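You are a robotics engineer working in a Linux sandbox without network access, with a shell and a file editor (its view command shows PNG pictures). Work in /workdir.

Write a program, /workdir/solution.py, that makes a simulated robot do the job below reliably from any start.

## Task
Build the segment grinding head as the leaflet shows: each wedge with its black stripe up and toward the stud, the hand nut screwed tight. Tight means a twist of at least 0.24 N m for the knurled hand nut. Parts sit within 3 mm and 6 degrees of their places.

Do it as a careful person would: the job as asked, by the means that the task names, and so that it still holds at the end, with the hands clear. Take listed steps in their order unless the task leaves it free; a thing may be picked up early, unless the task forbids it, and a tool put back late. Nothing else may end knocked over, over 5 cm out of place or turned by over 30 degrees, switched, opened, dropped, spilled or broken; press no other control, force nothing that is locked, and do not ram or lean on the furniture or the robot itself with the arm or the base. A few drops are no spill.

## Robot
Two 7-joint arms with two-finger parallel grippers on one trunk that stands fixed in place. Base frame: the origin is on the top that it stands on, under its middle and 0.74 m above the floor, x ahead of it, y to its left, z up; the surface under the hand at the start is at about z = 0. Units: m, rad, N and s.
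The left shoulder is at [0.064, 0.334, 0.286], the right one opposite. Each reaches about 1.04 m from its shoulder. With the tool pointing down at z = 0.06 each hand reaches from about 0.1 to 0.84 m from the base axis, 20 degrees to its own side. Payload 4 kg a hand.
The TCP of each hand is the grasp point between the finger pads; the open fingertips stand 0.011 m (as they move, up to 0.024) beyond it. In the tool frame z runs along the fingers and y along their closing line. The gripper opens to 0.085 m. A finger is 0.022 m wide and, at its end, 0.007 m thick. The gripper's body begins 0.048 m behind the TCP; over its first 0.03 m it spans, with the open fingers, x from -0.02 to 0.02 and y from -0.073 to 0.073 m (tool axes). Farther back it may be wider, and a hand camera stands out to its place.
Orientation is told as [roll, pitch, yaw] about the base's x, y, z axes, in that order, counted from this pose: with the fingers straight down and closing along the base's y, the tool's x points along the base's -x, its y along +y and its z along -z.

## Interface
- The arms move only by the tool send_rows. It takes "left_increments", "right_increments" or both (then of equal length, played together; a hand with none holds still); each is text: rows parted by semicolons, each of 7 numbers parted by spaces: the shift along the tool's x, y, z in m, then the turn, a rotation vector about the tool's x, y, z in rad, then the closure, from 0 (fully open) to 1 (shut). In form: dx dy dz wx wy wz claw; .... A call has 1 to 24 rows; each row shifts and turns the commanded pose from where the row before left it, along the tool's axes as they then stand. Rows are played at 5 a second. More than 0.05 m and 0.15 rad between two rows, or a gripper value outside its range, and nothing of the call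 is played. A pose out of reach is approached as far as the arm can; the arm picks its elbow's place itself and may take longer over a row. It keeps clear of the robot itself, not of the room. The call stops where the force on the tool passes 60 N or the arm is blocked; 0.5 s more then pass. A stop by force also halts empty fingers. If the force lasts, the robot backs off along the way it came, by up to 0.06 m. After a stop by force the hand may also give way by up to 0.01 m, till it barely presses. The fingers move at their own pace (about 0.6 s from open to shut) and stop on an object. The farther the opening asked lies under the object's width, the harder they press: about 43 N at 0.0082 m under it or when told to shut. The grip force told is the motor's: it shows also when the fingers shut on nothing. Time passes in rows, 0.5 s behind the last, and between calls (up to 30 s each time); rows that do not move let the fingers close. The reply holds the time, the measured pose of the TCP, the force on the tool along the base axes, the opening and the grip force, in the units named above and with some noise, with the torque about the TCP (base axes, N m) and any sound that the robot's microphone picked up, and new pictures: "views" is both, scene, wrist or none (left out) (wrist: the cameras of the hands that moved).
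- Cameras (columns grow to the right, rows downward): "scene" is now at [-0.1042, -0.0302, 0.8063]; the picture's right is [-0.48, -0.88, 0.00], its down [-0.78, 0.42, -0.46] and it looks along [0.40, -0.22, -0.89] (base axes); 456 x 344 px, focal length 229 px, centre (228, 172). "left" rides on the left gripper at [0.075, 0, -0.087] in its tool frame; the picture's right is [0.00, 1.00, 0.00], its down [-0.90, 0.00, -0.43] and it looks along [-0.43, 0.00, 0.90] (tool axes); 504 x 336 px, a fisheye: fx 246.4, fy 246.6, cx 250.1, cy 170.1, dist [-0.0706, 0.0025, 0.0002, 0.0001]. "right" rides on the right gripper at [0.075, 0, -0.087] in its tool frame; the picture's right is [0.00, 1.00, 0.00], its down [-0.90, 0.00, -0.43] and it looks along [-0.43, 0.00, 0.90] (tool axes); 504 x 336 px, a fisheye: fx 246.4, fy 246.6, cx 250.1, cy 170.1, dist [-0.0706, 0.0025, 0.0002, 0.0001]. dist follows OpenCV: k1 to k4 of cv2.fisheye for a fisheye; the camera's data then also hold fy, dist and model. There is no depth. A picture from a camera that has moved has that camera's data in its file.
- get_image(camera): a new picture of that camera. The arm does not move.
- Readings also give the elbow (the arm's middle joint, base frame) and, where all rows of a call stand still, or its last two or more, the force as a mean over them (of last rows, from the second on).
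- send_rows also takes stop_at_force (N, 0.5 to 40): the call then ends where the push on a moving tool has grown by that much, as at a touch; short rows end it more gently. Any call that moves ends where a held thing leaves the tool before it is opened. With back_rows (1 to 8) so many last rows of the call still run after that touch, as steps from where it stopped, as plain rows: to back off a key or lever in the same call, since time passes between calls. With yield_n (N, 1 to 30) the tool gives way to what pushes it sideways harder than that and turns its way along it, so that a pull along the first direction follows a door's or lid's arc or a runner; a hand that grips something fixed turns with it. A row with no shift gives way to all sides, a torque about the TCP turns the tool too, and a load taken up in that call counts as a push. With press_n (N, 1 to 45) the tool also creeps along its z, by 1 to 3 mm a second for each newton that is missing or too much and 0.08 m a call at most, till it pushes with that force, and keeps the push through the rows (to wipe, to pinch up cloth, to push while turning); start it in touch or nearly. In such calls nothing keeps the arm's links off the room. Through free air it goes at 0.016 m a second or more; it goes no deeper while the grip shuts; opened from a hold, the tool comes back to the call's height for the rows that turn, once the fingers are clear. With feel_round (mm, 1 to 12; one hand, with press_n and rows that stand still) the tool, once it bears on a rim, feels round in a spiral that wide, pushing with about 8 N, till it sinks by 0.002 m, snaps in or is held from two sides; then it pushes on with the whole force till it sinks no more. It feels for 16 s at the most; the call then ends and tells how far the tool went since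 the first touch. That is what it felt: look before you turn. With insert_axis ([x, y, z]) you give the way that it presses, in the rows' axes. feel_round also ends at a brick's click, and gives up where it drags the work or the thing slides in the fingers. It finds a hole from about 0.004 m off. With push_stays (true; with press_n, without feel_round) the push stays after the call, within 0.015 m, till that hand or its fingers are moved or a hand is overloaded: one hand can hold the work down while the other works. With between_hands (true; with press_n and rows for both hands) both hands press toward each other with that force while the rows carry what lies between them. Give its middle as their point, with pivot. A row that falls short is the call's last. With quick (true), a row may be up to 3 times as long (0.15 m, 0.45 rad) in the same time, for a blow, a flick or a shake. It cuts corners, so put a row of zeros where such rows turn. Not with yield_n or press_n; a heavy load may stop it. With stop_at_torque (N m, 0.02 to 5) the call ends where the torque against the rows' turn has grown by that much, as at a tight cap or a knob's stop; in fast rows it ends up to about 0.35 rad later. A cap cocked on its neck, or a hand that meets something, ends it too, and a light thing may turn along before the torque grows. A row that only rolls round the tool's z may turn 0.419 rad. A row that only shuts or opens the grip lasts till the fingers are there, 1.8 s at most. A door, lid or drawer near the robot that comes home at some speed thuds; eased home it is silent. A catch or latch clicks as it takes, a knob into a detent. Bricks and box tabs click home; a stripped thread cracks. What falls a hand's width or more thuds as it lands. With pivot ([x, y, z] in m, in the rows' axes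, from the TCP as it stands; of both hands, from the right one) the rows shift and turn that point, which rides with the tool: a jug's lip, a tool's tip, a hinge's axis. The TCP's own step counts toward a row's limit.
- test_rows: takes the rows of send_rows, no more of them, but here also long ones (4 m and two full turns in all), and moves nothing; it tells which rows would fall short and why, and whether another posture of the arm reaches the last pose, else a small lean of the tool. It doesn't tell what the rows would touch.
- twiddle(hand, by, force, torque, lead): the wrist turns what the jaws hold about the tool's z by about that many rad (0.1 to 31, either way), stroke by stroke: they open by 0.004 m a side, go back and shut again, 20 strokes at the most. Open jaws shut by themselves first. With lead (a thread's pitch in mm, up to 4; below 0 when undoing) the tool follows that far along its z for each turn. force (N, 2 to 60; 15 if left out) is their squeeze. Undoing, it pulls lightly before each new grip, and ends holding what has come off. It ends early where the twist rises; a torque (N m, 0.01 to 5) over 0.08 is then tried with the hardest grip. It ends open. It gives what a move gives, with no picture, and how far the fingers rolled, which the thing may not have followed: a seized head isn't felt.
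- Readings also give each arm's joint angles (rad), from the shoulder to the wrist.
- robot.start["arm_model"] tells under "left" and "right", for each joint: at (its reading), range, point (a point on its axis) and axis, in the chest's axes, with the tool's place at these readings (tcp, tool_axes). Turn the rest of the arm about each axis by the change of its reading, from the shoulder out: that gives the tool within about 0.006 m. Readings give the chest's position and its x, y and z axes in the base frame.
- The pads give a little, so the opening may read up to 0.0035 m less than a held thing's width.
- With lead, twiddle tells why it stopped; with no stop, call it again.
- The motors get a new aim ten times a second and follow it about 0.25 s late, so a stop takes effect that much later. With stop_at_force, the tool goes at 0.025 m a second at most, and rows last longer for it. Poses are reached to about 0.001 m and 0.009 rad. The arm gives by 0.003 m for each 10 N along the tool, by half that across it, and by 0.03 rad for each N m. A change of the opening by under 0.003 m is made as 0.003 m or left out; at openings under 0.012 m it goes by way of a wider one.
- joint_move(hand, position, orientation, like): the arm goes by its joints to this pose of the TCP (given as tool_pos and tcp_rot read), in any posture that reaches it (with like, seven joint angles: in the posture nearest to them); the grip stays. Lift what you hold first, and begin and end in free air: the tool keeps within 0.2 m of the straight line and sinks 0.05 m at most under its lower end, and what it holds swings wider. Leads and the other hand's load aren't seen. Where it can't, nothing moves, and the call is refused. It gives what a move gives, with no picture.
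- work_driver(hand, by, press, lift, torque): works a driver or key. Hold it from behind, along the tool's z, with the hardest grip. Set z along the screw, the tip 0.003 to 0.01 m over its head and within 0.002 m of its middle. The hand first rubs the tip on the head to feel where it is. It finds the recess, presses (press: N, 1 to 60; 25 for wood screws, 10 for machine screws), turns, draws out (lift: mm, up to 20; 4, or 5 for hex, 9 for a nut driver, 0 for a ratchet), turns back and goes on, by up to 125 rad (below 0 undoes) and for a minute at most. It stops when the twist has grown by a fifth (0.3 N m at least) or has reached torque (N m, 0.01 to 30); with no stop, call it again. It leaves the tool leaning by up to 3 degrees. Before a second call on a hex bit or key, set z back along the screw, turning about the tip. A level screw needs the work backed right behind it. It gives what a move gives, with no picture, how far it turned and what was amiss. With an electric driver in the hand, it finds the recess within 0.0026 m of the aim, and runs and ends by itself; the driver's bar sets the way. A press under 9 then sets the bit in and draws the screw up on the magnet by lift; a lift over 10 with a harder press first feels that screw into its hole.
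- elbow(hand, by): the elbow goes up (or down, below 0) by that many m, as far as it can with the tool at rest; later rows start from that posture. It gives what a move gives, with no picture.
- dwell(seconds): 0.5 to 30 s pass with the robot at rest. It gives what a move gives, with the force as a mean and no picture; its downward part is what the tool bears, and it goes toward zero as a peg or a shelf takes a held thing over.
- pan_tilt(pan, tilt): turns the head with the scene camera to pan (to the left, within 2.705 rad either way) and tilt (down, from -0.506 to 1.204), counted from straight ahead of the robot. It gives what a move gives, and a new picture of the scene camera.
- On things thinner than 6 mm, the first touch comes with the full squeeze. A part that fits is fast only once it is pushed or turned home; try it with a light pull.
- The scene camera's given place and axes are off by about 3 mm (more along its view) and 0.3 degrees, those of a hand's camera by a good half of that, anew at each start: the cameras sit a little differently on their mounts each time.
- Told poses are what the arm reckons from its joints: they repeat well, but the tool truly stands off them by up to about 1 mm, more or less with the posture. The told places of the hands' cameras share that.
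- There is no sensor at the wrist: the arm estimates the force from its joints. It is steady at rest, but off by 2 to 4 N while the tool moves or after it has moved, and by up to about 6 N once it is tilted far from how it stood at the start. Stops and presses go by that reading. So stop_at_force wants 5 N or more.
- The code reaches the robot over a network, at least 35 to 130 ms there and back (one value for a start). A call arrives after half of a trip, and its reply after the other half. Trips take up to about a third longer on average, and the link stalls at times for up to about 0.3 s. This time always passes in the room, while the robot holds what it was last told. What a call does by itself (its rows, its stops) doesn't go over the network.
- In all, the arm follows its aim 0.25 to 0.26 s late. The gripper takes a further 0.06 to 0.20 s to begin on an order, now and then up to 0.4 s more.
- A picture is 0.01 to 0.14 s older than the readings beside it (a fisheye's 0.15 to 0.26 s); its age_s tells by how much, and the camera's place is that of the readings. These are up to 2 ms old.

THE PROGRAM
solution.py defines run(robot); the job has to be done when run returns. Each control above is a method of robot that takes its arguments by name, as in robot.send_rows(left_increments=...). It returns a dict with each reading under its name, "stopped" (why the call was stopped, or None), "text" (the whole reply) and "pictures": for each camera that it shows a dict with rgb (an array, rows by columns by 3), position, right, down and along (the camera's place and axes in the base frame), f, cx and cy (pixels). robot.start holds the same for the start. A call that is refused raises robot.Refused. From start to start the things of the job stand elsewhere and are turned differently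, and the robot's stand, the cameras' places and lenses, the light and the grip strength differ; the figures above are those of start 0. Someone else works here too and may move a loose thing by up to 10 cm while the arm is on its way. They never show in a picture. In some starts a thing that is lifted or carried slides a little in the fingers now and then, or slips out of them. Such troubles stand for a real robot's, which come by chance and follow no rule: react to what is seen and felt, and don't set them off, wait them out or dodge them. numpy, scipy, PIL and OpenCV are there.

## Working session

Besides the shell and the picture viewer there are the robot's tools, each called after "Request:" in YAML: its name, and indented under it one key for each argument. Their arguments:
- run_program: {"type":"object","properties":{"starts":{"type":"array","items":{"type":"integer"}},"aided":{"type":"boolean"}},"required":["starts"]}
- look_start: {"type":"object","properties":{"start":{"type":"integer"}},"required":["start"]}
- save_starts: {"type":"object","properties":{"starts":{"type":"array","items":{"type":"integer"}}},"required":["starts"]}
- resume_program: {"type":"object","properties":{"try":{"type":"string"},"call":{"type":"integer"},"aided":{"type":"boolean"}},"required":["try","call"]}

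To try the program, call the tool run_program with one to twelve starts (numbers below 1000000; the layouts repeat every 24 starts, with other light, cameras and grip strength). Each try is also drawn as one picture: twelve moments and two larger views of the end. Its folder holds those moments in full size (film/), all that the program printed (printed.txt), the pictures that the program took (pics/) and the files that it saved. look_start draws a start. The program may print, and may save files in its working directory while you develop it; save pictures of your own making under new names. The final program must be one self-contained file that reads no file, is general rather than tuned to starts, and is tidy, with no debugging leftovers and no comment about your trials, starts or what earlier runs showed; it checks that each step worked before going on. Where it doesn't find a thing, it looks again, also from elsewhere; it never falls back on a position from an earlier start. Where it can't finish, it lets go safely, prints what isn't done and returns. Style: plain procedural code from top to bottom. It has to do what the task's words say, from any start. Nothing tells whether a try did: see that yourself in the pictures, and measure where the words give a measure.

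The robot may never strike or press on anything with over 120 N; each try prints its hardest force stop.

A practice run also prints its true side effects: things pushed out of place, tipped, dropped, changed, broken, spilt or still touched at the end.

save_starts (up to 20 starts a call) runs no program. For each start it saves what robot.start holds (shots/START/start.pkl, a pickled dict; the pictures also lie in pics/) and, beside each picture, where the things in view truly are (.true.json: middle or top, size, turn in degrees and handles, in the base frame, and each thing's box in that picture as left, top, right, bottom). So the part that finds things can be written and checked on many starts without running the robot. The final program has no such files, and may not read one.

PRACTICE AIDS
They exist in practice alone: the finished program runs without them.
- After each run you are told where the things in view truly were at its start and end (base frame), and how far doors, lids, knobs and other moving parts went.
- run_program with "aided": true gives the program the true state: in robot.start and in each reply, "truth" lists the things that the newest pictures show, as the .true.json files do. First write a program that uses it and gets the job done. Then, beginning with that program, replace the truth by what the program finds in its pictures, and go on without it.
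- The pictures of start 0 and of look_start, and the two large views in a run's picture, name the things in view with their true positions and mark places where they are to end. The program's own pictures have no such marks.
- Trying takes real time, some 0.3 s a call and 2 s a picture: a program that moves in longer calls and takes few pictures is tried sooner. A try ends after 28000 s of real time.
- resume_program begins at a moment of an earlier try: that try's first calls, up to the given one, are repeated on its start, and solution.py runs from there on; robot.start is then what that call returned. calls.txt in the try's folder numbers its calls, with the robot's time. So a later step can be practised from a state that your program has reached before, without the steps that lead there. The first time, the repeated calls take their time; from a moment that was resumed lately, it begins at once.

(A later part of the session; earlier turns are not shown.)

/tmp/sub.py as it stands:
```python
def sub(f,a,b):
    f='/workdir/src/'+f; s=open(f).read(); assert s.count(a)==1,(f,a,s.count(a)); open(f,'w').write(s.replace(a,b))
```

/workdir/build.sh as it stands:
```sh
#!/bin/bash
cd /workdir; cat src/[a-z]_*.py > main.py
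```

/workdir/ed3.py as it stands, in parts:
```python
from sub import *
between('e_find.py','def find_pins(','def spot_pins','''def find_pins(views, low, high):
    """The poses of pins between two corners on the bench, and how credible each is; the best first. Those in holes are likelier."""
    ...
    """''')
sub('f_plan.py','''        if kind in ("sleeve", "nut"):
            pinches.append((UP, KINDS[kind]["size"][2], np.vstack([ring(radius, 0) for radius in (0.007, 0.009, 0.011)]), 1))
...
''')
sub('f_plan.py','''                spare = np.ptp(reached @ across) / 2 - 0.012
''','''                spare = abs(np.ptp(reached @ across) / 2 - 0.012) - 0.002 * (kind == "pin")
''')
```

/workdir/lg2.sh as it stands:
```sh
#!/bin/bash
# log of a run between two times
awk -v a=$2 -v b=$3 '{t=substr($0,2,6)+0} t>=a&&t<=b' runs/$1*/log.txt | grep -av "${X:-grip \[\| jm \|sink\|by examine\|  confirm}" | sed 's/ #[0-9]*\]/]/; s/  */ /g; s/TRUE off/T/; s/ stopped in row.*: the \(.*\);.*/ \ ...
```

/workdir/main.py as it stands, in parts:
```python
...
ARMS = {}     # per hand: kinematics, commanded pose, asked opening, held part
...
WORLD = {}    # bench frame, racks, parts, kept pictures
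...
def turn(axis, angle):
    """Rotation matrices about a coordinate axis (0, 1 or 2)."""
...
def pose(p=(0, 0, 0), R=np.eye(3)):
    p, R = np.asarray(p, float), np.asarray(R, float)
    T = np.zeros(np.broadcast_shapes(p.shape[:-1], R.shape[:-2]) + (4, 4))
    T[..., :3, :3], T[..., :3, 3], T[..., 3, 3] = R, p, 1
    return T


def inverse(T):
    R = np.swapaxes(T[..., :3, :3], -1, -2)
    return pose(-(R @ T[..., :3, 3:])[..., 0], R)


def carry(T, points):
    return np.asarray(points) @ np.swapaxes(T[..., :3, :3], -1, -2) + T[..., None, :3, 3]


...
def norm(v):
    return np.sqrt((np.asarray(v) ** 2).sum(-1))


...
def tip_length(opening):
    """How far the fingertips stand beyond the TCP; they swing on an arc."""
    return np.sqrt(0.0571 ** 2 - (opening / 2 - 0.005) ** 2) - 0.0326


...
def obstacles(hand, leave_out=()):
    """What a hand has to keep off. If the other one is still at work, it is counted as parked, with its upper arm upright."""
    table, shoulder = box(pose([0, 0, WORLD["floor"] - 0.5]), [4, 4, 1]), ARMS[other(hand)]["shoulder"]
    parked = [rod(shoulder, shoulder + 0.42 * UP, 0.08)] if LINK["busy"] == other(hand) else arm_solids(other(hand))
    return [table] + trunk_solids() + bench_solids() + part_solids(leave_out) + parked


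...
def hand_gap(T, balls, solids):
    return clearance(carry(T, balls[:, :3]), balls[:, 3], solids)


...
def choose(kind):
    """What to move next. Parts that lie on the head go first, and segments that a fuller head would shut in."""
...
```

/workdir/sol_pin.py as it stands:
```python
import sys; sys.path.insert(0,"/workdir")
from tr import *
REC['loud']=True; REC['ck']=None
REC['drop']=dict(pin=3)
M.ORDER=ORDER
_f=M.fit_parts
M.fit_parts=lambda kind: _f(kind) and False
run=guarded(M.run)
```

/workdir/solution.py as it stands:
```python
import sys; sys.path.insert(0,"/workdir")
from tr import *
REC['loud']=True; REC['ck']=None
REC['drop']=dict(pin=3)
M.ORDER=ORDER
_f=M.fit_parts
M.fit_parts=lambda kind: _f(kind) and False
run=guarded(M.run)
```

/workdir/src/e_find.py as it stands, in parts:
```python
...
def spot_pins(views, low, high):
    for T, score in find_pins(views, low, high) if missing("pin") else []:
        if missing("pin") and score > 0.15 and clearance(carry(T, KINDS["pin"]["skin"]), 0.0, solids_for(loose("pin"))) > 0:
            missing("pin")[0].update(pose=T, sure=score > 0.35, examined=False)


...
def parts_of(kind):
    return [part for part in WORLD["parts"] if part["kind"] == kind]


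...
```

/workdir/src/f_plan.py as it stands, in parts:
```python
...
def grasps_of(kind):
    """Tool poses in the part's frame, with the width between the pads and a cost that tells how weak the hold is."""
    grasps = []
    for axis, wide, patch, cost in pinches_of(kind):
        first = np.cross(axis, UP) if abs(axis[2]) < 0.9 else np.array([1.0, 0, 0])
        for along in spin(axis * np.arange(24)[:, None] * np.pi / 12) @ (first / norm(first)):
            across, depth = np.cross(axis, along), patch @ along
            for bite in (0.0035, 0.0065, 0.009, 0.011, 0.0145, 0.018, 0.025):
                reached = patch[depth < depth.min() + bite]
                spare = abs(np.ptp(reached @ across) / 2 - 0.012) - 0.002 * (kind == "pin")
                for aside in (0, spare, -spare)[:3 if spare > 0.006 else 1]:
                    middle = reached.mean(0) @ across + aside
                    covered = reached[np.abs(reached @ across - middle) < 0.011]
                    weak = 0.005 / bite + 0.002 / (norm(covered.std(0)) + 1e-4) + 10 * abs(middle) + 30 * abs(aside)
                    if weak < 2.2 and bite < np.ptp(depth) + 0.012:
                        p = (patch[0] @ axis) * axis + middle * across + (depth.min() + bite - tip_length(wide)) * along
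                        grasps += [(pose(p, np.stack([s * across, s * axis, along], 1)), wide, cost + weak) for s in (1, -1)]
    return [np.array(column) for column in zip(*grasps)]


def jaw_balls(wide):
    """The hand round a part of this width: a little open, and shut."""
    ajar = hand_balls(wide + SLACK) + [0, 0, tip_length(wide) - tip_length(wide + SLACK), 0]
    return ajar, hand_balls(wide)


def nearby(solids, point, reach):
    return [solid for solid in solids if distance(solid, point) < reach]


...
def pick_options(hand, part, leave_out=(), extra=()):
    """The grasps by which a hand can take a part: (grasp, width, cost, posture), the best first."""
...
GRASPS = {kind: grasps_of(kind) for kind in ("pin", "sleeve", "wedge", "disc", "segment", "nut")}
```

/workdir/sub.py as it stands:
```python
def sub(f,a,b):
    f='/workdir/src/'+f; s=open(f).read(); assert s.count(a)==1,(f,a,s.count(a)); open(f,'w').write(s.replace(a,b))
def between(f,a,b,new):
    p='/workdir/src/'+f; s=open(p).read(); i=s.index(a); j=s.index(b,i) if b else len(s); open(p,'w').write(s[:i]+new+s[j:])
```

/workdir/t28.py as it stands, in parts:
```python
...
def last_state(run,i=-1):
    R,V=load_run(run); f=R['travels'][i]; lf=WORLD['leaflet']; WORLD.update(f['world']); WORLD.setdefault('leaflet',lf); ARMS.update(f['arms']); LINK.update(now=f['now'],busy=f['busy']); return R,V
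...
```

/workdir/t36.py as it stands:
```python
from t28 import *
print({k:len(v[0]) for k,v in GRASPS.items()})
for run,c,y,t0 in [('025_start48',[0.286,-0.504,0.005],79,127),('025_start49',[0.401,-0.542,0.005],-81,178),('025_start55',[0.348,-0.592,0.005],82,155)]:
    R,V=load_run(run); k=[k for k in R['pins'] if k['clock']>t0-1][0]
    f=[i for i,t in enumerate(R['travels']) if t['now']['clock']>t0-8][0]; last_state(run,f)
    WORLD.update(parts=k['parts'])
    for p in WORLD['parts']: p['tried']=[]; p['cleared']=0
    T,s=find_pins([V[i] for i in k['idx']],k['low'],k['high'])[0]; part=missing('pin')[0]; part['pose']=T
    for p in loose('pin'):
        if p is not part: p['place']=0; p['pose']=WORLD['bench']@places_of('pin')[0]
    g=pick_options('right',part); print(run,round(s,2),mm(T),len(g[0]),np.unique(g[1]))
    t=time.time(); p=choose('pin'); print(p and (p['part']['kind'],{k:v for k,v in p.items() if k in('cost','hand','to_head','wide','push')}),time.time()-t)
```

```bash
cd /workdir; python - <<'E'
from sub import *
sub('f_plan.py','''                spare = abs(np.ptp(reached @ across) / 2 - 0.012) - 0.002 * (kind == "pin")
''','''                spare = 0.007 if kind == "pin" and abs(axis[2]) > 0.9 else np.ptp(reached @ across) / 2 - 0.012
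''')
E
./build.sh; cat >> t36.py <<'E'
    g,w,c=GRASPS['pin']; tools=T@g; some=np.flatnonzero((tools[:,2,2]<-.3)&(np.abs(tools[:,2,1])<.5)&(w>.04)); solids=nearby(obstacles('right',[part]),T[:3,3],.6)
    aj,sh=jaw_balls(.0446); G=np.array([hand_gap(tools[some],aj,[s]) for s in solids]); i=G.min(0).argmax(); print(len(some),'best gap',G.min(0)[i],[(solids[j][0][:3,3].round(3),solids[j][1],G[j,i].round(4)) for j in np.argsort(G[:,i])[:2]],tools[some[i]][:3,2].round(2))
E
python t36.py
```

```text
{'pin': 5232, 'sleeve': 3168, 'wedge': 1270, 'disc': 3072, 'segment': 1064, 'nut': 3312}
025_start48 0.6 [ 285.19 -503.66    5.   -122.     10.76  122.  ] 0 []
('wedge', {'cost': np.float64(7.223742381656519), 'hand': 'right', 'to_head': False, 'wide': np.float64(0.03)}) 3.876859664916992
270 best gap -0.002756383774570586 [(array([ 0.242, -0.48 ,  0.02 ]), array([0.008, 0.015, 0.02 ]), np.float64(-0.0028)), (array([ 0.324, -0.572,  0.009]), array([0.122, 0.056, 0.009]), np.float64(-0.0003))] [ 0.05  0.25 -0.97]
025_start49 0.59 [ 400.19 -541.47    5.     -3.96   89.94    3.96] 0 []
('pin', {'cost': np.float64(6.925400006216128), 'hand': 'right', 'push': array([0.038, 0.   , 0.   ]), 'wide': 0.0}) 4.983948707580566
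270 best gap -0.0025136518141696644 [(array([ 0.355, -0.616,  0.009]), array([0.122, 0.056, 0.009]), np.float64(-0.0025)), (array([ 0.431, -0.521,  0.007]), array([0.   , 0.   , 0.006]), np.float64(-0.0009))] [ 0. -0. -1.]
025_start55 0.43 [ 347.7  -591.91    5.   -122.03   10.71  122.03] 0 []
('pin', {'cost': np.float64(6.445464465292677), 'hand': 'right', 'push': array([0.063, 0.   , 0.   ]), 'wide': 0.0}) 7.590651035308838
270 best gap 0.0015828689993402367 [(array([ 0. ,  0. , -0.5]), array([2. , 2. , 0.5]), np.float64(0.0016)), (array([ 0.295, -0.476,  0.028]), array([0.   , 0.   , 0.028]), np.float64(0.0018))] [ 0.05  0.25 -0.97]
```

```bash
cd /workdir; cp sol_pin.py solution.py
```

```text
(no output)
```

Request:
run_program:
  starts: [48,49,55]
  aided: true

```text
start 48: the program ran to its end; ended at 194 s after 143 calls; force stops 0; side effects: none; picture: runs/026_start48/film.png
truly, at the start (base frame, m): grinding segment middle [0.011, -0.172, 0.043], turned 40.0 degrees; brass wedge middle [0.252, -0.768, 0.02], turned -113.0 degrees; grinding segment middle [0.534, -0.137, 0.043], turned 90.0 degrees; brass wedge middle [0.154, -0.606, 0.02], turned 155.0 degrees; grinding segment middle [0.151, -0.375, 0.043], turned 122.0 degrees; brass wedge middle [0.153, -0.471, 0.02], turned 179.0 degrees; grinding segment middle [0.117, -0.267, 0.043], turned 5.0 degrees; brass wedge middle [0.174, -0.522, 0.02], turned 8.0 degrees; grinding segment middle [0.414, -0.451, 0.043], turned 137.0 degrees; brass wedge middle [0.355, -0.482, 0.02], turned 165.0 degrees; grinding segment middle [0.259, -0.255, 0.043], turned -73.0 degrees; brass wedge middle [0.242, -0.48, 0.02], turned 64.0 degrees; drive pin middle [0.242, -0.604, 0.029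], turned 177.0 degrees; drive pin middle [0.302, -0.607, 0.029], turned 177.0 degrees; nylon sleeve middle [0.372, -0.701, 0.007], turned 148.0 degrees; clamp disc middle [0.443, 0.004, 0.013], turned -32.0 degrees
truly, at the end (base frame, m): grinding segment middle [0.011, -0.172, 0.043], turned 40.0 degrees; brass wedge middle [0.252, -0.768, 0.02], turned -113.0 degrees; grinding segment middle [0.534, -0.137, 0.043], turned 90.0 degrees; brass wedge middle [0.154, -0.606, 0.02], turned 155.0 degrees; grinding segment middle [0.151, -0.375, 0.043], turned 122.0 degrees; brass wedge middle [0.153, -0.471, 0.02], turned 179.0 degrees; grinding segment middle [0.117, -0.267, 0.043], turned 5.0 degrees; brass wedge middle [0.174, -0.522, 0.02], turned 8.0 degrees; grinding segment middle [0.414, -0.451, 0.043], turned 137.0 degrees; brass wedge middle [0.355, -0.482, 0.02], turned 165.0 degrees; grinding segment middle [0.259, -0.255, 0.043], turned -73.0 degrees; brass wedge middle [0.242, -0.48, 0.02], turned 64.0 degrees; nylon sleeve middle [0.372, -0.701, 0.007], turned 148.0 degrees; clamp disc middle [0.443, 0.004, 0.013], turned -32.0 degrees; knurled hand nut middle [0.301, -0.689, 0.01], turned 150.0 degrees
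Not done: fitting of pin, sleeve, wedge, disc, segment, nut.
VERDICT {'segment': (7, 279.9, 0), 'wedge': (7, 342.7, 158), 'pin': (2, 0.8, 0), 'disc': (1, 413.2, 0), 'sleeve': (1, 339.2, 0)}

start 49: the program ran to its end; ended at 776 s after 619 calls; force stops 0; side effects: none; picture: runs/026_start49/film.png
truly, at the start (base frame, m): grinding segment middle [0.152, -0.31, 0.043], turned -150.0 degrees; brass wedge middle [0.21, -0.4, 0.02], turned 161.0 degrees; grinding segment middle [0.471, -0.473, 0.043], turned -103.0 degrees; brass wedge middle [0.368, -0.739, 0.02], turned 1.0 degrees; grinding segment middle [0.226, -0.316, 0.043], turned -73.0 degrees; brass wedge middle [0.159, -0.601, 0.02], turned -120.0 degrees; grinding segment middle [0.486, -0.432, 0.043], turned 90.0 degrees; brass wedge middle [0.498, -0.592, 0.02], turned -148.0 degrees; grinding segment middle [0.44, -0.311, 0.043], turned 75.0 degrees; brass wedge middle [0.325, -0.751, 0.02], turned -73.0 degrees; grinding segment middle [0.297, -0.299, 0.043], turned 55.0 degrees; brass wedge middle [0.178, -0.509, 0.02], turned -34.0 degrees; drive pin middle [0.275, -0.652, 0.029], turned -180.0 degrees; drive pin middle [0.335, -0.652, 0.029], turned -180.0 degrees; nylon sleeve middle [0.431, -0.52, 0.011], turned 150.0 degrees; clamp disc middle [0.223, -0.078, 0.013], turned 75.0 degrees
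truly, at the end (base frame, m): grinding segment middle [0.152, -0.31, 0.043], turned -150.0 degrees; brass wedge middle [0.21, -0.4, 0.02], turned 161.0 degrees; grinding segment middle [0.471, -0.473, 0.043], turned -103.0 degrees; brass wedge middle [0.368, -0.739, 0.02], turned 1.0 degrees; grinding segment middle [0.226, -0.316, 0.043], turned -73.0 degrees; brass wedge middle [0.159, -0.601, 0.02], turned -120.0 degrees; grinding segment middle [0.486, -0.432, 0.043], turned 90.0 degrees; brass wedge middle [0.498, -0.592, 0.02], turned -148.0 degrees; grinding segment middle [0.44, -0.311, 0.043], turned 75.0 degrees; brass wedge middle [0.325, -0.751, 0.02], turned -73.0 degrees; grinding segment middle [0.297, -0.299, 0.043], turned 55.0 degrees; brass wedge middle [0.178, -0.509, 0.02], turned -34.0 degrees; drive pin middle [0.345, -0.392, 0.063], turned -180.0 degrees; drive pin middle [0.464, -0.767, 0.005], turned -90.0 degrees; nylon sleeve middle [0.434, -0.521, 0.011], turned 152.0 degrees; clamp disc middle [0.223, -0.078, 0.013], turned 75.0 degrees
Not done: fitting of pin, sleeve, wedge, disc, segment, nut.
VERDICT {'segment': (6, 156.2, 0), 'wedge': (6, 274.3, 118), 'pin': (3, 337.1, 90), 'sleeve': (1, 141.0, 20), 'disc': (1, 374.3, 0)}

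start 55: the program ran to its end; ended at 882 s after 674 calls; force stops 0; side effects: none; picture: runs/026_start55/film.png
truly, at the start (base frame, m): grinding segment middle [0.332, -0.362, 0.043], turned 25.0 degrees; brass wedge middle [0.089, -0.512, 0.02], turned 173.0 degrees; grinding segment middle [0.435, -0.459, 0.043], turned -102.0 degrees; brass wedge middle [0.107, -0.811, 0.02], turned -60.0 degrees; grinding segment middle [0.171, -0.41, 0.043], turned -35.0 degrees; brass wedge middle [0.383, -0.792, 0.02], turned 89.0 degrees; grinding segment middle [0.139, -0.311, 0.043], turned -148.0 degrees; brass wedge middle [0.294, -0.818, 0.02], turned -155.0 degrees; grinding segment middle [0.276, -0.343, 0.043], turned -38.0 degrees; brass wedge middle [0.136, -0.611, 0.02], turned 62.0 degrees; grinding segment middle [0.487, -0.209, 0.043], turned 16.0 degrees; brass wedge middle [0.228, -0.571, 0.02], turned -67.0 degrees; drive pin middle [0.244, -0.697, 0.029], turned 178.0 degrees; drive pin middle [0.304, -0.699, 0.029], turned 178.0 degrees; nylon sleeve middle [0.133, -0.728, 0.007], turned -131.0 degrees; clamp disc middle [0.214, -0.109, 0.013], turned -173.0 degrees
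truly, at the end (base frame, m): grinding segment middle [0.332, -0.362, 0.043], turned 25.0 degrees; brass wedge middle [0.089, -0.512, 0.02], turned 173.0 degrees; grinding segment middle [0.435, -0.459, 0.043], turned -102.0 degrees; brass wedge middle [0.107, -0.811, 0.02], turned -60.0 degrees; grinding segment middle [0.171, -0.41, 0.043], turned -35.0 degrees; brass wedge middle [0.383, -0.792, 0.02], turned 89.0 degrees; grinding segment middle [0.139, -0.311, 0.043], turned -148.0 degrees; brass wedge middle [0.294, -0.818, 0.02], turned -155.0 degrees; grinding segment middle [0.276, -0.343, 0.043], turned -38.0 degrees; brass wedge middle [0.136, -0.611, 0.02], turned 62.0 degrees; grinding segment middle [0.487, -0.209, 0.043], turned 16.0 degrees; brass wedge middle [0.228, -0.571, 0.02], turned -67.0 degrees; drive pin middle [0.295, -0.444, 0.063], turned -152.0 degrees; drive pin middle [0.196, -0.777, 0.005], turned -44.0 degrees; nylon sleeve middle [0.133, -0.728, 0.007], turned -131.0 degrees; clamp disc middle [0.214, -0.109, 0.013], turned -173.0 degrees
Not done: fitting of pin, sleeve, wedge, disc, segment, nut.
VERDICT {'segment': (6, 267.1, 0), 'wedge': (6, 339.5, 179), 'pin': (3, 293.6, 90), 'sleeve': (1, 304.8, 0), 'disc': (1, 382.4, 0), 'nut': (1, 172.0, 0)}
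```

```bash
cd /workdir; for s in 48 49 55; do echo == $s; N=40 X='grip \[\| jm \|by examine\|  confirm' ./lg2.sh 026_start$s 80 900; done
```

```text
== 48
[ 113.2] FORGET pin by note [ 21. -151. 169.]
[ 115.2] travel failed right
[ 116.0] DELIVER FAILED lost
[ 128.3] pins [('0.41', '[ 21.8 -151.9 40.3] up [ 0. -0. 1.]', 'T [0.4 0.3 0.7] tilt 0 (mine 0)'), ('0.14', '[ 16.9 -149
[ 128.3] plan pin right head cost 1.2 [ 21.8 -151.9 40.3] up [ 0. -0. 1.] w 10 tilt 0
[ 150.6] sink [ 0.25 0.17 17.28] -> [-0.01 0.16 -0.62]
[ 152.7] plan pin right head cost 1.4 [ -52.2 -228.4 28.4]  w 10 tilt 0
[ 173.5] sink [ 0.01 0.46 17.49] -> [-0.55 0.46 -0.01]
[ 193.8] cpu 56.1 pictures 30
== 49
[ 109.8] FORGET pin by note [ 12. -157. 201.]
[ 111.8] travel failed right
[ 112.7] DELIVER FAILED lost
[ 122.6] pins [('0.47', '[ 12.2 -157.9 40.3] ', 'T [ 0.2 -0. 0.7] tilt 0 (mine 0)'), ('0.10', '[-12.8 -6.5 58. ] up [-0.
[ 122.6] plan pin right head cost 0.6 [ 12.2 -157.9 40.3]  w 10 tilt 0
[ 138.3] FORGET pin by note [ 12. -157. 169.]
[ 140.4] TAKE FAILED 0.0099 0.0
[ 149.9] pins [('0.46', '[ 11.7 -158. 40.3] up [ 0. -0. 1.]', 'T [0.7 0.1 0.7] tilt 0 (mine 0)'), ('0.10', '[-11.3 -7. 5
[ 149.9] plan pin right head cost 0.6 [ 11.7 -158. 40.3] up [ 0. -0. 1.] w 10 tilt 0
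[ 167.3] FORGET pin by note [ 17. -123. 194.]
[ 169.4] travel failed right
[ 170.2] DELIVER FAILED lost
[ 181.5] pins [('0.68', '[ 39.5 -116.7 5. ] up [0.97 0.26 0. ]', 'T [ 1. -0.2 -0. ] tilt 90 (mine 90)'), ('0.09', '[ -59
[ 181.5] plan pin right head cost 0.7 [ -70.3 -227.5 28.4]  w 10 tilt 0
[ 205.2] sink [ 0.38 0.33 16.89] -> [ 0.09 0.39 -0.41]
[ 207.2] plan pin right TABLE cost 14.6 [ 39.5 -116.7 5. ] up [0.97 0.26 0. ] w 45 tilt 0
[ 210.3] NOT CONFIRMED 0.64 [0. 0. 0.] T [ 1. -0.2 -0. ] tilt 90 (mine 90)
[ 210.3] CLOSE IN FAILED
[ 222.2] pins [('0.64', '[ 39.5 -116.7 5. ] up [0.97 0.26 0. ]', 'T [ 1. -0.2 -0. ] tilt 90 (mine 90)'), ('0.09', '[ 68.
[ 222.2] plan pin right TABLE cost 14.7 [ 39.5 -116.7 5. ] up [0.97 0.26 0. ] w 45 tilt 0
[ 232.4] set down
[ 245.5] sink -> 
[ 247.7] plan pin right TABLE cost 14.6 [-240. -260.3 4.7] up [ 0. -1. -0.] w 45 tilt 0
[ 249.9] NOT CONFIRMED 0.23 [0. 0. 0.] T [-0.6 -0.5 0.3] tilt 90 (mine 90)
[ 249.9] CLOSE IN FAILED
[ 268.7] pins [('0.35', '[-242. -260.3 5. ] up [0. 1. 0.]', 'T [ 1.4 -0.5 -0. ] tilt 90 (mine 90)')]
[ 268.7] plan pin right TABLE cost 14.6 [-242. -260.3 5. ] up [0. 1. 0.] w 45 tilt 0
[ 279.3] stop: send_rows held thing left the tool
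[ 280.6] FORGET pin by note [-243. -261. 133.]
[ 282.7] TAKE FAILED 0.0453 0.0
[ 297.5] pins [('0.44', '[-241.1 -233.7 5. ] up [0.09 1. 0. ]', 'T [ 1.5 -0.1 -0. ] tilt 90 (mine 90)'), ('0.10', '[ -99
[ 297.5] plan pin right TABLE cost 14.7 [-241.1 -233.7 5. ] up [0.09 1. 0. ] w 45 tilt 0
[ 308.2] NOT CONFIRMED 0.34 [0. 0. 0.] T [ 1.5 -0.1 -0. ] tilt 90 (mine 90)
[ 308.2] CLOSE IN FAILED
[ 329.0] pins [('0.38', '[-241.1 -233.7 5. ] up [0.09 1. 0. ]', 'T [ 1.5 -0.1 -0. ] tilt 90 (mine 90)')]
[ 329.0] plan pin right TABLE cost 14.8 [-241.1 -233.7 5. ] up [0.09 1. 0. ] w 45 tilt 0
[ 344.9] set down
[ 359.5] sink -> 
[ 362.7] plan pin right TABLE cost 14.3 [ -99.5 -400.5 4.7] up [-1. 0. 0.] w 45 tilt 0
[ 365.5] NOT CONFIRMED 0.34 [0. 0. 0.] T [-0.2 1.6 0.3] tilt 90 (mine 90)
== 55
[ 108.4] FORGET pin by note [ 30. -112. 206.]
[ 110.5] travel failed right
[ 111.3] DELIVER FAILED lost
[ 121.6] pins [('0.48', '[ -0.8 -113.5 5. ] up [0.98 0.17 0. ]', 'T [1.6 0.5 0. ] tilt 90 (mine 90)'), ('0.23', '[ 0.6 -
[ 121.6] plan pin right head cost 0.8 [ -51.1 -221.1 28.4]  w 10 tilt 0
[ 146.8] sink [ 0.2 0.42 16.87] -> [ 0.18 0.33 -0.13]
[ 148.8] plan pin right PUSH cost 7.2 [ -0.8 -113.5 5. ] up [0.98 0.17 0. ] w 0 tilt 14
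[ 161.0] NOT CONFIRMED 0.67 [0. 0. 0.] T [1.6 0.5 0. ] tilt 90 (mine 90)
[ 161.0] CLOSE IN FAILED
[ 172.5] pins [('0.58', '[ 0.2 -113.5 5. ] up [1. 0.09 0. ]', 'T [0.6 0.5 0. ] tilt 90 (mine 90)'), ('0.06', '[ 13. -114
[ 172.5] plan pin right TABLE cost 14.7 [ 0.2 -113.5 5. ] up [1. 0.09 0. ] w 45 tilt 0
[ 182.3] set down
[ 189.8] SLID [ 0.1 -0. 5.7] -1.38 T [-0.1 0.4 5. ] tilt 90 (mine 90)
[ 197.2] sink -> 
[ 216.8] pins [('0.40', '[-100.8 -302.5 5. ] up [1. 0. 0.]', 'T [0.7 0.4 0. ] tilt 90 (mine 90)'), ('0.04', '[-135.2 -27
[ 216.8] plan pin right TABLE cost 14.5 [-100.8 -302.5 5. ] up [1. 0. 0.] w 45 tilt 0
[ 228.4] set down
[ 237.4] FORGET pin by note [ -33. -357. 149.]
[ 239.5] travel failed right
[ 255.3] pins [('0.36', '[ -32.2 -358.5 5. ] up [1. 0. 0.]', 'T [0.1 0.5 0. ] tilt 90 (mine 90)'), ('0.10', '[-141.9 -25
[ 255.3] plan pin right PUSH cost 3.4 [ -32.2 -358.5 5. ] up [1. 0. 0.] w 0 tilt 0
[ 275.7] NOT CONFIRMED 0.23 [0. 0. 0.] T [0.1 0.5 0. ] tilt 90 (mine 90)
[ 275.7] CLOSE IN FAILED
[ 292.7] pins [('0.38', '[ -32.2 -357.5 5. ] up [1. 0. 0.]', 'T [ 0.1 -0.5 0. ] tilt 90 (mine 90)'), ('0.04', '[ -8.5 -3
[ 292.7] plan pin right PUSH cost 3.4 [ -32.2 -357.5 5. ] up [1. 0. 0.] w 0 tilt 0
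[ 318.1] SHOVED 0.0 [ -0. -38. 0.] [ -32.2 -387.2 5. ] up [1. 0. 0.]
[ 333.8] pins [('0.47', '[ -33.2 -382.2 5. ] up [1. 0. 0.]', 'T [0.1 0.2 0. ] tilt 90 (mine 90)')]
[ 333.8] plan pin right TABLE cost 15.0 [ -33.2 -382.2 5. ] up [1. 0. 0.] w 45 tilt 0
[ 345.9] FORGET pin by note [ -33. -382. 118.]
[ 348.0] TAKE FAILED 0.0448 0.0
[ 362.6] pins [('0.37', '[ -34.1 -382.5 5. ] up [1. 0. 0.]', 'T [1. 0.5 0. ] tilt 90 (mine 90)'), ('0.10', '[-142.1 -255
[ 362.6] plan pin right TABLE cost 14.5 [ -34.1 -382.5 5. ] up [1. 0. 0.] w 45 tilt 0
[ 368.6] NOT CONFIRMED 0.30 [0. 0. 0.] T [1. 0.5 0. ] tilt 90 (mine 90)
[ 368.6] CLOSE IN FAILED
[ 382.0] pins [('0.38', '[ -33.1 -382.5 5. ] up [1. 0. 0.]', 'T [0. 0.5 0. ] tilt 90 (mine 90)')]
[ 382.0] plan pin right TABLE cost 14.5 [ -33.1 -382.5 5. ] up [1. 0. 0.] w 45 tilt 0
[ 393.3] set down
[ 409.6] sink -> 
[ 411.8] plan pin right TABLE cost 14.8 [-239.9 -200.3 4.7] up [-0.7 -0.71 0. ] w 45 tilt 0
[ 413.9] NOT CONFIRMED 0.30 [0. 0. 0.] T [-2.3 3.2 0.3] tilt 90 (mine 90)
```

```bash
cd /workdir; python - <<'E'
from sub import *
between('f_plan.py','''                spare = 0.007 if kind''','''    return [np.array(column)''','''                spare = np.ptp(reached @ across) / 2 - 0.012
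                for aside in (0, 0.007, -0.007, 0.0105, -0.0105) if kind == "pin" else (0, spare, -spare)[:3 if spare > 0.006 else 1]:
                    middle = reached.mean(0) @ across + aside
                    covered = reached[np.abs(reached @ across - middle) < 0.01]
                    if len(covered) < 3 or bite > np.ptp(depth) + 0.012:
                        continue
                    weak = 0.005 / bite + 0.002 / (norm(covered.std(0)) + 1e-4) + 10 * abs(middle) + 30 * abs(aside)
                    if weak < (2.9 if kind == "pin" else 2.2):
                        p = (patch[0] @ axis) * axis + middle * across + (depth.min() + bite - tip_length(wide)) * along
                        grasps += [(pose(p, np.stack([s * across, s * axis, along], 1)), wide, cost + weak) for s in (1, -1)]
''')
sub('e_find.py','sure=score > 0.35, examined=False)','sure=score > 0.35 and T[2, 2] > 0.9, examined=False)')
E
./build.sh; cat > t36.py <<'E'
import time; t=time.time()
from t28 import *
print({k:len(v[0]) for k,v in GRASPS.items()},time.time()-t)
R,V=last_state('026_start49',-1)
for p in WORLD['parts']: p['tried']=[]
part=[p for p in parts_of('pin') if p['place'] is None][0]; ARMS['right']['part']=None
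for xy,a,z in [((-.24,-.26),90,.005),((-.1,-.4),0,.0046),((-.05,.38),40,.005),((.1,-.35),130,.005)]:
    part['pose']=WORLD['bench']@pose([*xy,z],turn(2,np.radians(a))@turn(1,np.pi/2))
    t=time.time(); g=pick_options('right',part); T=part['pose']@g[0]; print(len(g[0]),[(w,np.unique(np.degrees(np.arccos(-T[g[1]==w,2,2].clip(-1,1))).round())) for w in np.unique(g[1])],time.time()-t)
    p=choose('pin'); T=part['pose']@p['grasp']; print(p and (p['part']['kind'],{k:v for k,v in p.items() if k in('cost','hand','to_head','wide','push')}),np.degrees(np.arccos(-T[2,2])),carry(inverse(p['grasp']),[[0,0,-.022],[0,0,.022]]).round(4)*1000,time.time()-t)
E
python t36.py
```

```text
{'pin': 17280, 'sleeve': 3206, 'wedge': 1270, 'disc': 3072, 'segment': 1064, 'nut': 3312} 1.3374428749084473
71 [(np.float64(0.01), array([ 0., 15., 30., 45.])), (np.float64(0.0446), array([ 0., 15., 30., 45., 60.]))] 0.23089885711669922
('pin', {'cost': np.float64(5.3507527362626925), 'hand': 'right', 'to_head': True, 'wide': np.float64(0.01)}) 29.999999112122225 [[ 16.1   0.   18. ]
 [-22.    0.   40. ]] 0.5010573863983154
56 [(np.float64(0.01), array([15., 30., 45., 60.])), (np.float64(0.0446), array([ 0., 15., 30., 45.]))] 0.20659255981445312
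('pin', {'cost': np.float64(5.140458984257096), 'hand': 'right', 'to_head': True, 'wide': np.float64(0.01)}) 60.00000125007957 [[-13.    0.   15.5]
 [  9.    0.   53.6]] 0.4644162654876709
15 [(np.float64(0.01), array([ 0., 15., 30., 45.]))] 0.2429656982421875
('pin', {'cost': np.float64(5.728495257182921), 'hand': 'right', 'to_head': True, 'wide': np.float64(0.01)}) 29.99999961310036 [[ 22.   -0.   40. ]
 [-16.1  -0.   18. ]] 0.5073244571685791
66 [(np.float64(0.01), array([ 0., 15., 30.])), (np.float64(0.0446), array([ 0., 15., 30.]))] 0.2658569812774658
('pin', {'cost': np.float64(5.978404142143047), 'hand': 'right', 'to_head': True, 'wide': np.float64(0.01)}) 30.00000148368952 [[ 22.   -0.   40. ]
 [-16.1  -0.   18. ]] 0.587470531463623
```

Request:
run_program:
  starts: [49,55,62,63]
  aided: true

```text
start 49: the program ran to its end; ended at 307 s after 239 calls; force stops 0; side effects: none; picture: runs/027_start49/film.png
truly, at the start (base frame, m): grinding segment middle [0.152, -0.31, 0.043], turned -150.0 degrees; brass wedge middle [0.21, -0.4, 0.02], turned 161.0 degrees; grinding segment middle [0.471, -0.473, 0.043], turned -103.0 degrees; brass wedge middle [0.368, -0.739, 0.02], turned 1.0 degrees; grinding segment middle [0.226, -0.316, 0.043], turned -73.0 degrees; brass wedge middle [0.159, -0.601, 0.02], turned -120.0 degrees; grinding segment middle [0.486, -0.432, 0.043], turned 90.0 degrees; brass wedge middle [0.498, -0.592, 0.02], turned -148.0 degrees; grinding segment middle [0.44, -0.311, 0.043], turned 75.0 degrees; brass wedge middle [0.325, -0.751, 0.02], turned -73.0 degrees; grinding segment middle [0.297, -0.299, 0.043], turned 55.0 degrees; brass wedge middle [0.178, -0.509, 0.02], turned -34.0 degrees; drive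 pin middle [0.275, -0.652, 0.029], turned -180.0 degrees; drive pin middle [0.335, -0.652, 0.029], turned -180.0 degrees; nylon sleeve middle [0.431, -0.52, 0.011], turned 150.0 degrees; clamp disc middle [0.223, -0.078, 0.013], turned 75.0 degrees
truly, at the end (base frame, m): grinding segment middle [0.152, -0.31, 0.043], turned -150.0 degrees; brass wedge middle [0.21, -0.4, 0.02], turned 161.0 degrees; grinding segment middle [0.471, -0.473, 0.043], turned -103.0 degrees; brass wedge middle [0.368, -0.739, 0.02], turned 1.0 degrees; grinding segment middle [0.226, -0.316, 0.043], turned -73.0 degrees; brass wedge middle [0.159, -0.601, 0.02], turned -120.0 degrees; grinding segment middle [0.486, -0.432, 0.043], turned 90.0 degrees; brass wedge middle [0.498, -0.592, 0.02], turned -148.0 degrees; grinding segment middle [0.44, -0.311, 0.043], turned 75.0 degrees; brass wedge middle [0.325, -0.751, 0.02], turned -73.0 degrees; grinding segment middle [0.297, -0.299, 0.043], turned 55.0 degrees; brass wedge middle [0.178, -0.509, 0.02], turned -34.0 degrees; drive pin middle [0.345, -0.393, 0.063], turned -165.0 degrees; drive pin middle [0.345, -0.457, 0.063], turned -102.0 degrees; nylon sleeve middle [0.364, -0.088, 0.007], turned -167.0 degrees; clamp disc middle [0.223, -0.078, 0.013], turned 75.0 degrees
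Not done: fitting of pin, sleeve, wedge, disc, segment, nut.
VERDICT {'segment': (6, 156.2, 0), 'wedge': (6, 274.3, 118), 'pin': (2, 0.8, 0), 'sleeve': (1, 342.2, 0), 'disc': (1, 374.3, 0)}

start 55: the program ran to its end; ended at 335 s after 242 calls; force stops 0; side effects: none; picture: runs/027_start55/film.png
truly, at the start (base frame, m): grinding segment middle [0.332, -0.362, 0.043], turned 25.0 degrees; brass wedge middle [0.089, -0.512, 0.02], turned 173.0 degrees; grinding segment middle [0.435, -0.459, 0.043], turned -102.0 degrees; brass wedge middle [0.107, -0.811, 0.02], turned -60.0 degrees; grinding segment middle [0.171, -0.41, 0.043], turned -35.0 degrees; brass wedge middle [0.383, -0.792, 0.02], turned 89.0 degrees; grinding segment middle [0.139, -0.311, 0.043], turned -148.0 degrees; brass wedge middle [0.294, -0.818, 0.02], turned -155.0 degrees; grinding segment middle [0.276, -0.343, 0.043], turned -38.0 degrees; brass wedge middle [0.136, -0.611, 0.02], turned 62.0 degrees; grinding segment middle [0.487, -0.209, 0.043], turned 16.0 degrees; brass wedge middle [0.228, -0.571, 0.02], turned -67.0 degrees; drive pin middle [0.244, -0.697, 0.029], turned 178.0 degrees; drive pin middle [0.304, -0.699, 0.029], turned 178.0 degrees; nylon sleeve middle [0.133, -0.728, 0.007], turned -131.0 degrees; clamp disc middle [0.214, -0.109, 0.013], turned -173.0 degrees
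truly, at the end (base frame, m): grinding segment middle [0.332, -0.362, 0.043], turned 25.0 degrees; brass wedge middle [0.089, -0.512, 0.02], turned 173.0 degrees; grinding segment middle [0.057, -0.675, 0.043], turned 179.0 degrees; brass wedge middle [0.107, -0.811, 0.02], turned -60.0 degrees; grinding segment middle [0.171, -0.41, 0.043], turned -35.0 degrees; brass wedge middle [0.383, -0.792, 0.02], turned 89.0 degrees; grinding segment middle [0.139, -0.311, 0.043], turned -148.0 degrees; brass wedge middle [0.294, -0.818, 0.02], turned -155.0 degrees; grinding segment middle [0.276, -0.343, 0.043], turned -38.0 degrees; brass wedge middle [0.136, -0.611, 0.02], turned 62.0 degrees; grinding segment middle [0.487, -0.209, 0.043], turned 16.0 degrees; brass wedge middle [0.374, -0.137, 0.02], turned -45.0 degrees; nylon sleeve middle [0.133, -0.728, 0.007], turned -131.0 degrees; clamp disc middle [0.214, -0.109, 0.013], turned -173.0 degrees; knurled hand nut middle [0.195, -0.875, 0.01], turned 98.0 degrees
Not done: fitting of pin, sleeve, wedge, disc, segment, nut.
VERDICT {'segment': (7, 267.0, 0), 'wedge': (7, 339.7, 179), 'pin': (1, 89.6, 90), 'sleeve': (1, 304.9, 0), 'disc': (1, 382.3, 0), 'nut': (1, 422.6, 0)}

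start 62: the program ran to its end; ended at 562 s after 410 calls; force stops 0; side effects: none; picture: runs/027_start62/film.png
truly, at the start (base frame, m): grinding segment middle [0.139, -0.261, 0.043], turned -130.0 degrees; brass wedge middle [0.131, -0.523, 0.02], turned 162.0 degrees; grinding segment middle [0.183, -0.399, 0.043], turned -49.0 degrees; brass wedge middle [0.402, -0.591, 0.005], turned 65.0 degrees; grinding segment middle [0.116, -0.418, 0.043], turned 87.0 degrees; brass wedge middle [0.205, -0.51, 0.02], turned 3.0 degrees; grinding segment middle [0.221, -0.456, 0.043], turned -94.0 degrees; brass wedge middle [0.259, -0.824, 0.02], turned -56.0 degrees; grinding segment middle [0.478, -0.404, 0.043], turned -29.0 degrees; brass wedge middle [0.338, -0.589, 0.02], turned 82.0 degrees; grinding segment middle [0.325, -0.35, 0.043], turned -51.0 degrees; brass wedge middle [0.484, -0.491, 0.02], turned -62.0 degrees; drive pin middle [0.295, -0.707, 0.029], turned 171.0 degrees; drive pin middle [0.354, -0.716, 0.029], turned 171.0 degrees; nylon sleeve middle [0.234, -0.725, 0.007], turned -179.0 degrees; clamp disc middle [0.438, -0.089, 0.013], turned 153.0 degrees
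truly, at the end (base frame, m): grinding segment middle [0.139, -0.261, 0.043], turned -130.0 degrees; brass wedge middle [0.131, -0.523, 0.02], turned 162.0 degrees; grinding segment middle [0.183, -0.399, 0.043], turned -49.0 degrees; brass wedge middle [0.402, -0.591, 0.005], turned 65.0 degrees; grinding segment middle [0.116, -0.418, 0.043], turned 87.0 degrees; brass wedge middle [0.205, -0.51, 0.02], turned 3.0 degrees; grinding segment middle [0.221, -0.456, 0.043], turned -94.0 degrees; brass wedge middle [0.259, -0.824, 0.02], turned -56.0 degrees; grinding segment middle [0.478, -0.404, 0.043], turned -29.0 degrees; brass wedge middle [0.338, -0.589, 0.02], turned 82.0 degrees; grinding segment middle [0.325, -0.35, 0.043], turned -51.0 degrees; brass wedge middle [0.484, -0.491, 0.02], turned -62.0 degrees; drive pin middle [0.34, -0.595, 0.063], turned -178.0 degrees; drive pin middle [0.345, -0.444, 0.063], turned -152.0 degrees; nylon sleeve middle [0.234, -0.725, 0.007], turned -179.0 degrees; clamp disc middle [0.438, -0.089, 0.013], turned 153.0 degrees
Not done: fitting of pin, sleeve, wedge, disc, segment, nut.
VERDICT {'segment': (6, 231.1, 0), 'wedge': (5, 171.0, 172), 'pin': (2, 88.3, 0), 'disc': (1, 403.0, 0), 'nut': (3, 521.5, 0)}

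start 63: the program ran to its end; ended at 282 s after 194 calls; force stops 0; side effects: none; picture: runs/027_start63/film.png
truly, at the start (base frame, m): grinding segment middle [0.263, 0.244, 0.043], turned -104.0 degrees; brass wedge middle [0.103, -0.225, 0.02], turned -47.0 degrees; grinding segment middle [0.122, 0.043, 0.043], turned -86.0 degrees; brass wedge middle [0.422, 0.233, 0.02], turned -15.0 degrees; grinding segment middle [0.155, 0.176, 0.043], turned -15.0 degrees; brass wedge middle [0.307, -0.264, 0.02], turned -155.0 degrees; grinding segment middle [0.1, 0.101, 0.043], turned 180.0 degrees; brass wedge middle [0.089, 0.243, 0.02], turned 24.0 degrees; grinding segment middle [0.422, 0.134, 0.043], turned -163.0 degrees; brass wedge middle [0.179, 0.242, 0.02], turned -177.0 degrees; grinding segment middle [0.134, 0.426, 0.043], turned 91.0 degrees; brass wedge middle [0.338, 0.25, 0.02], turned 116.0 degrees; drive pin middle [0.125, -0.126, 0.029], turned -179.0 degrees; drive pin middle [0.185, -0.125, 0.029], turned -179.0 degrees; nylon sleeve middle [0.18, -0.211, 0.007], turned 68.0 degrees; clamp disc middle [0.375, 0.477, 0.013], turned -82.0 degrees
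truly, at the end (base frame, m): grinding segment middle [0.263, 0.244, 0.043], turned -104.0 degrees; brass wedge middle [0.103, -0.225, 0.02], turned -47.0 degrees; grinding segment middle [0.122, 0.043, 0.043], turned -86.0 degrees; brass wedge middle [0.422, 0.233, 0.02], turned -15.0 degrees; grinding segment middle [0.155, 0.176, 0.043], turned -15.0 degrees; brass wedge middle [0.307, -0.264, 0.02], turned -155.0 degrees; grinding segment middle [0.1, 0.101, 0.043], turned 180.0 degrees; brass wedge middle [0.089, 0.243, 0.02], turned 24.0 degrees; grinding segment middle [0.422, 0.134, 0.043], turned -163.0 degrees; brass wedge middle [0.179, 0.242, 0.02], turned -177.0 degrees; grinding segment middle [0.134, 0.426, 0.043], turned 91.0 degrees; brass wedge middle [0.338, 0.25, 0.02], turned 116.0 degrees; drive pin middle [0.303, 0.108, 0.061], turned 150.0 degrees; drive pin middle [0.295, 0.157, 0.063], turned -119.0 degrees; nylon sleeve middle [0.18, -0.211, 0.007], turned 68.0 degrees; clamp disc middle [0.375, 0.477, 0.013], turned -82.0 degrees
Not done: fitting of pin, sleeve, wedge, disc, segment, nut.
VERDICT {'segment': (6, 282.4, 0), 'wedge': (6, 353.8, 126), 'pin': (2, 17.5, 90), 'sleeve': (1, 358.9, 0), 'disc': (1, 368.2, 0)}
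```

```bash
cd /workdir; for s in 49 55 62 63; do echo == $s; N=30 W=105 X='grip \[\| jm \|by examine\|  confirm\|travel failed\|DELIVER' ./lg2.sh 027_start$s 80 900; done
```

```text
== 49
[ 110.9] FORGET pin by note [ 13. -156. 201.]
[ 123.7] pins [('0.51', '[ 13.2 -159.1 40.4] up [ 0. -0. 1.]', 'T [0.3 0.1 0.6] tilt 0 (mine 0)'), ('0.11
[ 123.7] plan pin right head cost 0.6 [ 13.2 -159.1 40.4] up [ 0. -0. 1.] w 10 tilt 0
[ 142.3] FORGET pin by note [ 13. -158. 168.]
[ 144.5] TAKE FAILED 0.0099 0.0
[ 154.1] pins [('0.41', '[ 12.8 -158.3 40.3] up [ 0. -0. 1.]', 'T [0.6 0.4 0.7] tilt 0 (mine 0)'), ('0.10
[ 154.1] plan pin right head cost 0.6 [ 12.8 -158.3 40.3] up [ 0. -0. 1.] w 10 tilt 0
[ 171.1] FORGET pin by note [ 19. -124. 194.]
[ 185.2] pins [('0.46', '[ 54. -103.1 5. ] up [-0.77 0.64 0. ]', 'T [ 1.5 1.1 -0. ] tilt 90 (mine 90)'), 
[ 199.8] pins [('0.62', '[ 55. -103.1 5. ] up [-0.82 0.57 0. ]', 'T [ 0.5 1.1 -0. ] tilt 90 (mine 90)'), 
[ 199.8] plan pin right head cost 0.6 [ -69. -226.9 28.5]  w 10 tilt 0
[ 222.1] sink [ 0.76 0.49 17.23] -> [-0.06 0.92 -0.47]
[ 224.1] plan sleeve right TABLE cost 14.9 [ 86.3 -96.6 14.1] up [-0.06 1. -0. ] w 28 tilt 15
[ 235.8] set down
[ 243.1] SLID [1.3 0. 3.9] 1.6 T [0.9 0.2 1.2] tilt 24 (mine 88)
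[ 246.2] sink -> 
[ 248.4] plan pin right head cost 5.4 [ 55. -103.1 5. ] up [-0.82 0.57 0. ] w 10 tilt 30
[ 275.6] SLID [-4.1 0. 1.9] -1.38 T [-0.5 1. 4.3] tilt 5 (mine 1)
[ 277.7] SLID [0.5 0. 1.8] 2.98 T [-0.5 -0.4 4.1] tilt 6 (mine 3)
[ 279.9] SLID [-1.6 0. 3.1] 1.38 T [-0.4 -1.7 7.7] tilt 4 (mine 2)
[ 289.1] sink [ 0.5 -0.12 -16.7 ] -> [ 0.05 -0.18 3.75]
[ 306.6] cpu 64.9 pictures 48
== 55
[ 112.0] FORGET pin by note [ 30. -113. 207.]
[ 124.7] pins [('0.33', '[ 56.5 -93.4 5. ] up [1. 0. 0.]', 'T [1.2 1.3 0. ] tilt 90 (mine 90)'), ('0.25',
[ 139.3] pins [('0.53', '[ 57.5 -93.4 5. ] up [1. 0. 0.]', 'T [0.2 1.3 0. ] tilt 90 (mine 90)'), ('0.07',
[ 139.3] plan pin right head cost 0.8 [ -51.9 -221.5 28.4]  w 10 tilt 0
[ 156.3] SLID [ 0.8 0. -3.1] -2.75 T [ 0.1 -1.1 -2.7] tilt 0 (mine 3)
[ 165.1] sink [ 0.06 0.23 17.36] -> [0.65 1.05 2.46]
[ 167.1] plan pin right PUSH cost 9.0 [ 57.5 -93.4 5. ] up [1. 0. 0.] w 0 tilt 40
[ 188.7] SHOVED 0.0 [-61. -16. 0.] [ 4.7 -107.6 5. ] up [1. 0. 0.]
[ 209.8] pins [('0.06', '[-19.5 -73.6 58. ] ', 'T [ 56.2 -16.5 -53. ] tilt 90 (mine 0)'), ('0.05', '[ 32.
[ 219.8] pins [('0.26', '[ 35.7 -91.6 5. ] up [1. 0. 0.]', 'T [1. 1.5 0. ] tilt 90 (mine 90)'), ('0.09', 
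[ 232.2] pins [('0.50', '[ 37.7 -91.6 5. ] up [1. 0. 0.]', 'T [-1. 1.5 0. ] tilt 90 (mine 90)'), ('0.11',
[ 232.2] plan wedge right TABLE cost 10.4 [-67.7 -95.7 20. ] up [ 0. -0. 1.] w 14 tilt 3
[ 250.9] set down
[ 263.9] sink -> 
[ 266.8] plan nut right TABLE cost 7.4 [136.4 -44.9 10. ]  w 36 tilt 0
[ 284.4] set down
[ 296.6] sink -> 
[ 298.9] plan segment right TABLE cost 7.3 [140. 15.8 42.5]  w 50 tilt 0
[ 315.9] set down
[ 325.6] sink -> 
[ 327.8] NO PLAN pin ['[ 37.7 -91.6 5. ] up [1. 0. 0.]'] 0
[ 335.1] cpu 70.0 pictures 48
== 62
[ 106.3] FORGET pin by note [ -17. -155. 169.]
[ 121.9] pins [('0.52', '[ -17.3 -155.4 40.4] ', 'T [ 0.5 -0.8 0.6] tilt 0 (mine 0)'), ('0.11', '[ -80.8 
[ 121.9] plan pin right head cost 0.6 [ -17.3 -155.4 40.4]  w 10 tilt 0
[ 141.4] FORGET pin by note [ -7. -116. 169.]
[ 153.2] pins [('0.13', '[ -80.5 -232.8 28.5] up [ 0. -0. 1.]', 'T [89.7 -8.4 0.5] tilt 0 (mine 0)'), ('0
[ 153.2] plan pin right head cost 0.6 [ 9.8 -240.4 28.5]  w 10 tilt 0
[ 170.4] FORGET pin by note [ 16. -199. 169.]
[ 188.2] pins [('0.41', '[ 16.5 -198.9 40.4] up [-0. 0.01 1. ]', 'T [-0.2 -0.3 0.6] tilt 0 (mine 0)'), ('
[ 188.2] survey
[ 225.7] pins [('0.08', '[ 0.7 50.2 58. ] up [ 0. -0. 1.]', 'T [ -5.4 -170.4 5. ] tilt 0 (mine 0)'), ('0.
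[ 225.7] survey
[ 335.2] pins [('0.04', '[-414. 200. 22.5] ', 'T [ 430.3 -399.2 18.5] tilt 0 (mine 0)'), ('0.03', '[ 176.
[ 335.2] plan pin right head cost 0.9 [ 16.5 -198.9 40.4] up [-0. 0.01 1. ] w 10 tilt 0
[ 388.6] sink [-0.43 -0.61 17.92] -> [ 0.44 -0.57 14.22]
[ 391.1] SLID [-0.2 0. -2.2] 0.92 T [-0.1 -0.5 -2.2] tilt 0 (mine 1)
[ 395.7] sink [ 0.25 -0.16 17.32] -> [0.32 0.33 1.92]
[ 397.6] survey
[ 431.4] pins [('0.08', '[190.7 118.1 40.5] up [ 0. -0. 1.]', 'T [-190.4 -87.3 22.5] tilt 0 (mine 0)'), (
[ 431.4] survey
[ 525.6] pins [('0.06', '[-379.5 442.4 62.5] ', 'T [ 379.8 -411.6 0.5] tilt 0 (mine 0)'), ('0.06', '[-413
[ 562.3] cpu 288.1 pictures 92
== 63
[ 113.3] stock {'wedge': (0, 1)} ['left', 'right']
[ 113.3] plan pin left head cost 0.8 [-110.7 -249.7 28.5]  w 10 tilt 0
[ 166.0] sink [ 0.09 0.97 17.24] -> [0.21 0.36 0.14]
[ 168.0] plan pin left head cost 0.6 [-172. -250.1 28.5] up [ 0. -0. 1.] w 10 tilt 0
[ 184.9] FORGET pin by note [ -52. -141. 170.]
[ 207.6] pins [('0.30', '[ 36.3 -104.7 5. ] up [-0.77 0.64 0. ]', 'T [1.3 1.1 0. ] tilt 90 (mine 90)'), (
[ 228.5] pins [('0.42', '[ 38.3 -104.7 5. ] up [-0.77 0.64 0. ]', 'T [-0.7 1.1 0. ] tilt 90 (mine 90)'), 
[ 228.5] plan pin left head cost 5.2 [ 38.3 -104.7 5. ] up [-0.77 0.64 0. ] w 10 tilt 30
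[ 251.7] SLID [-1.9 0. -0. ] 3.9 T [5.4 8.9 3.2] tilt 32 (mine 4)
[ 260.2] sink [ 0.47 0.11 -16.97] -> [ 0.34 -0.1 -12.19]
[ 263.0] SLID [-0.7 -0. -1.8] -3.67 T [ 7.7 12.3 4. ] tilt 39 (mine 4)
[ 267.8] sink [ 0.09 0.17 -17.62] -> [-0.25 -0.6 3.49]
[ 281.6] cpu 62.7 pictures 39
```

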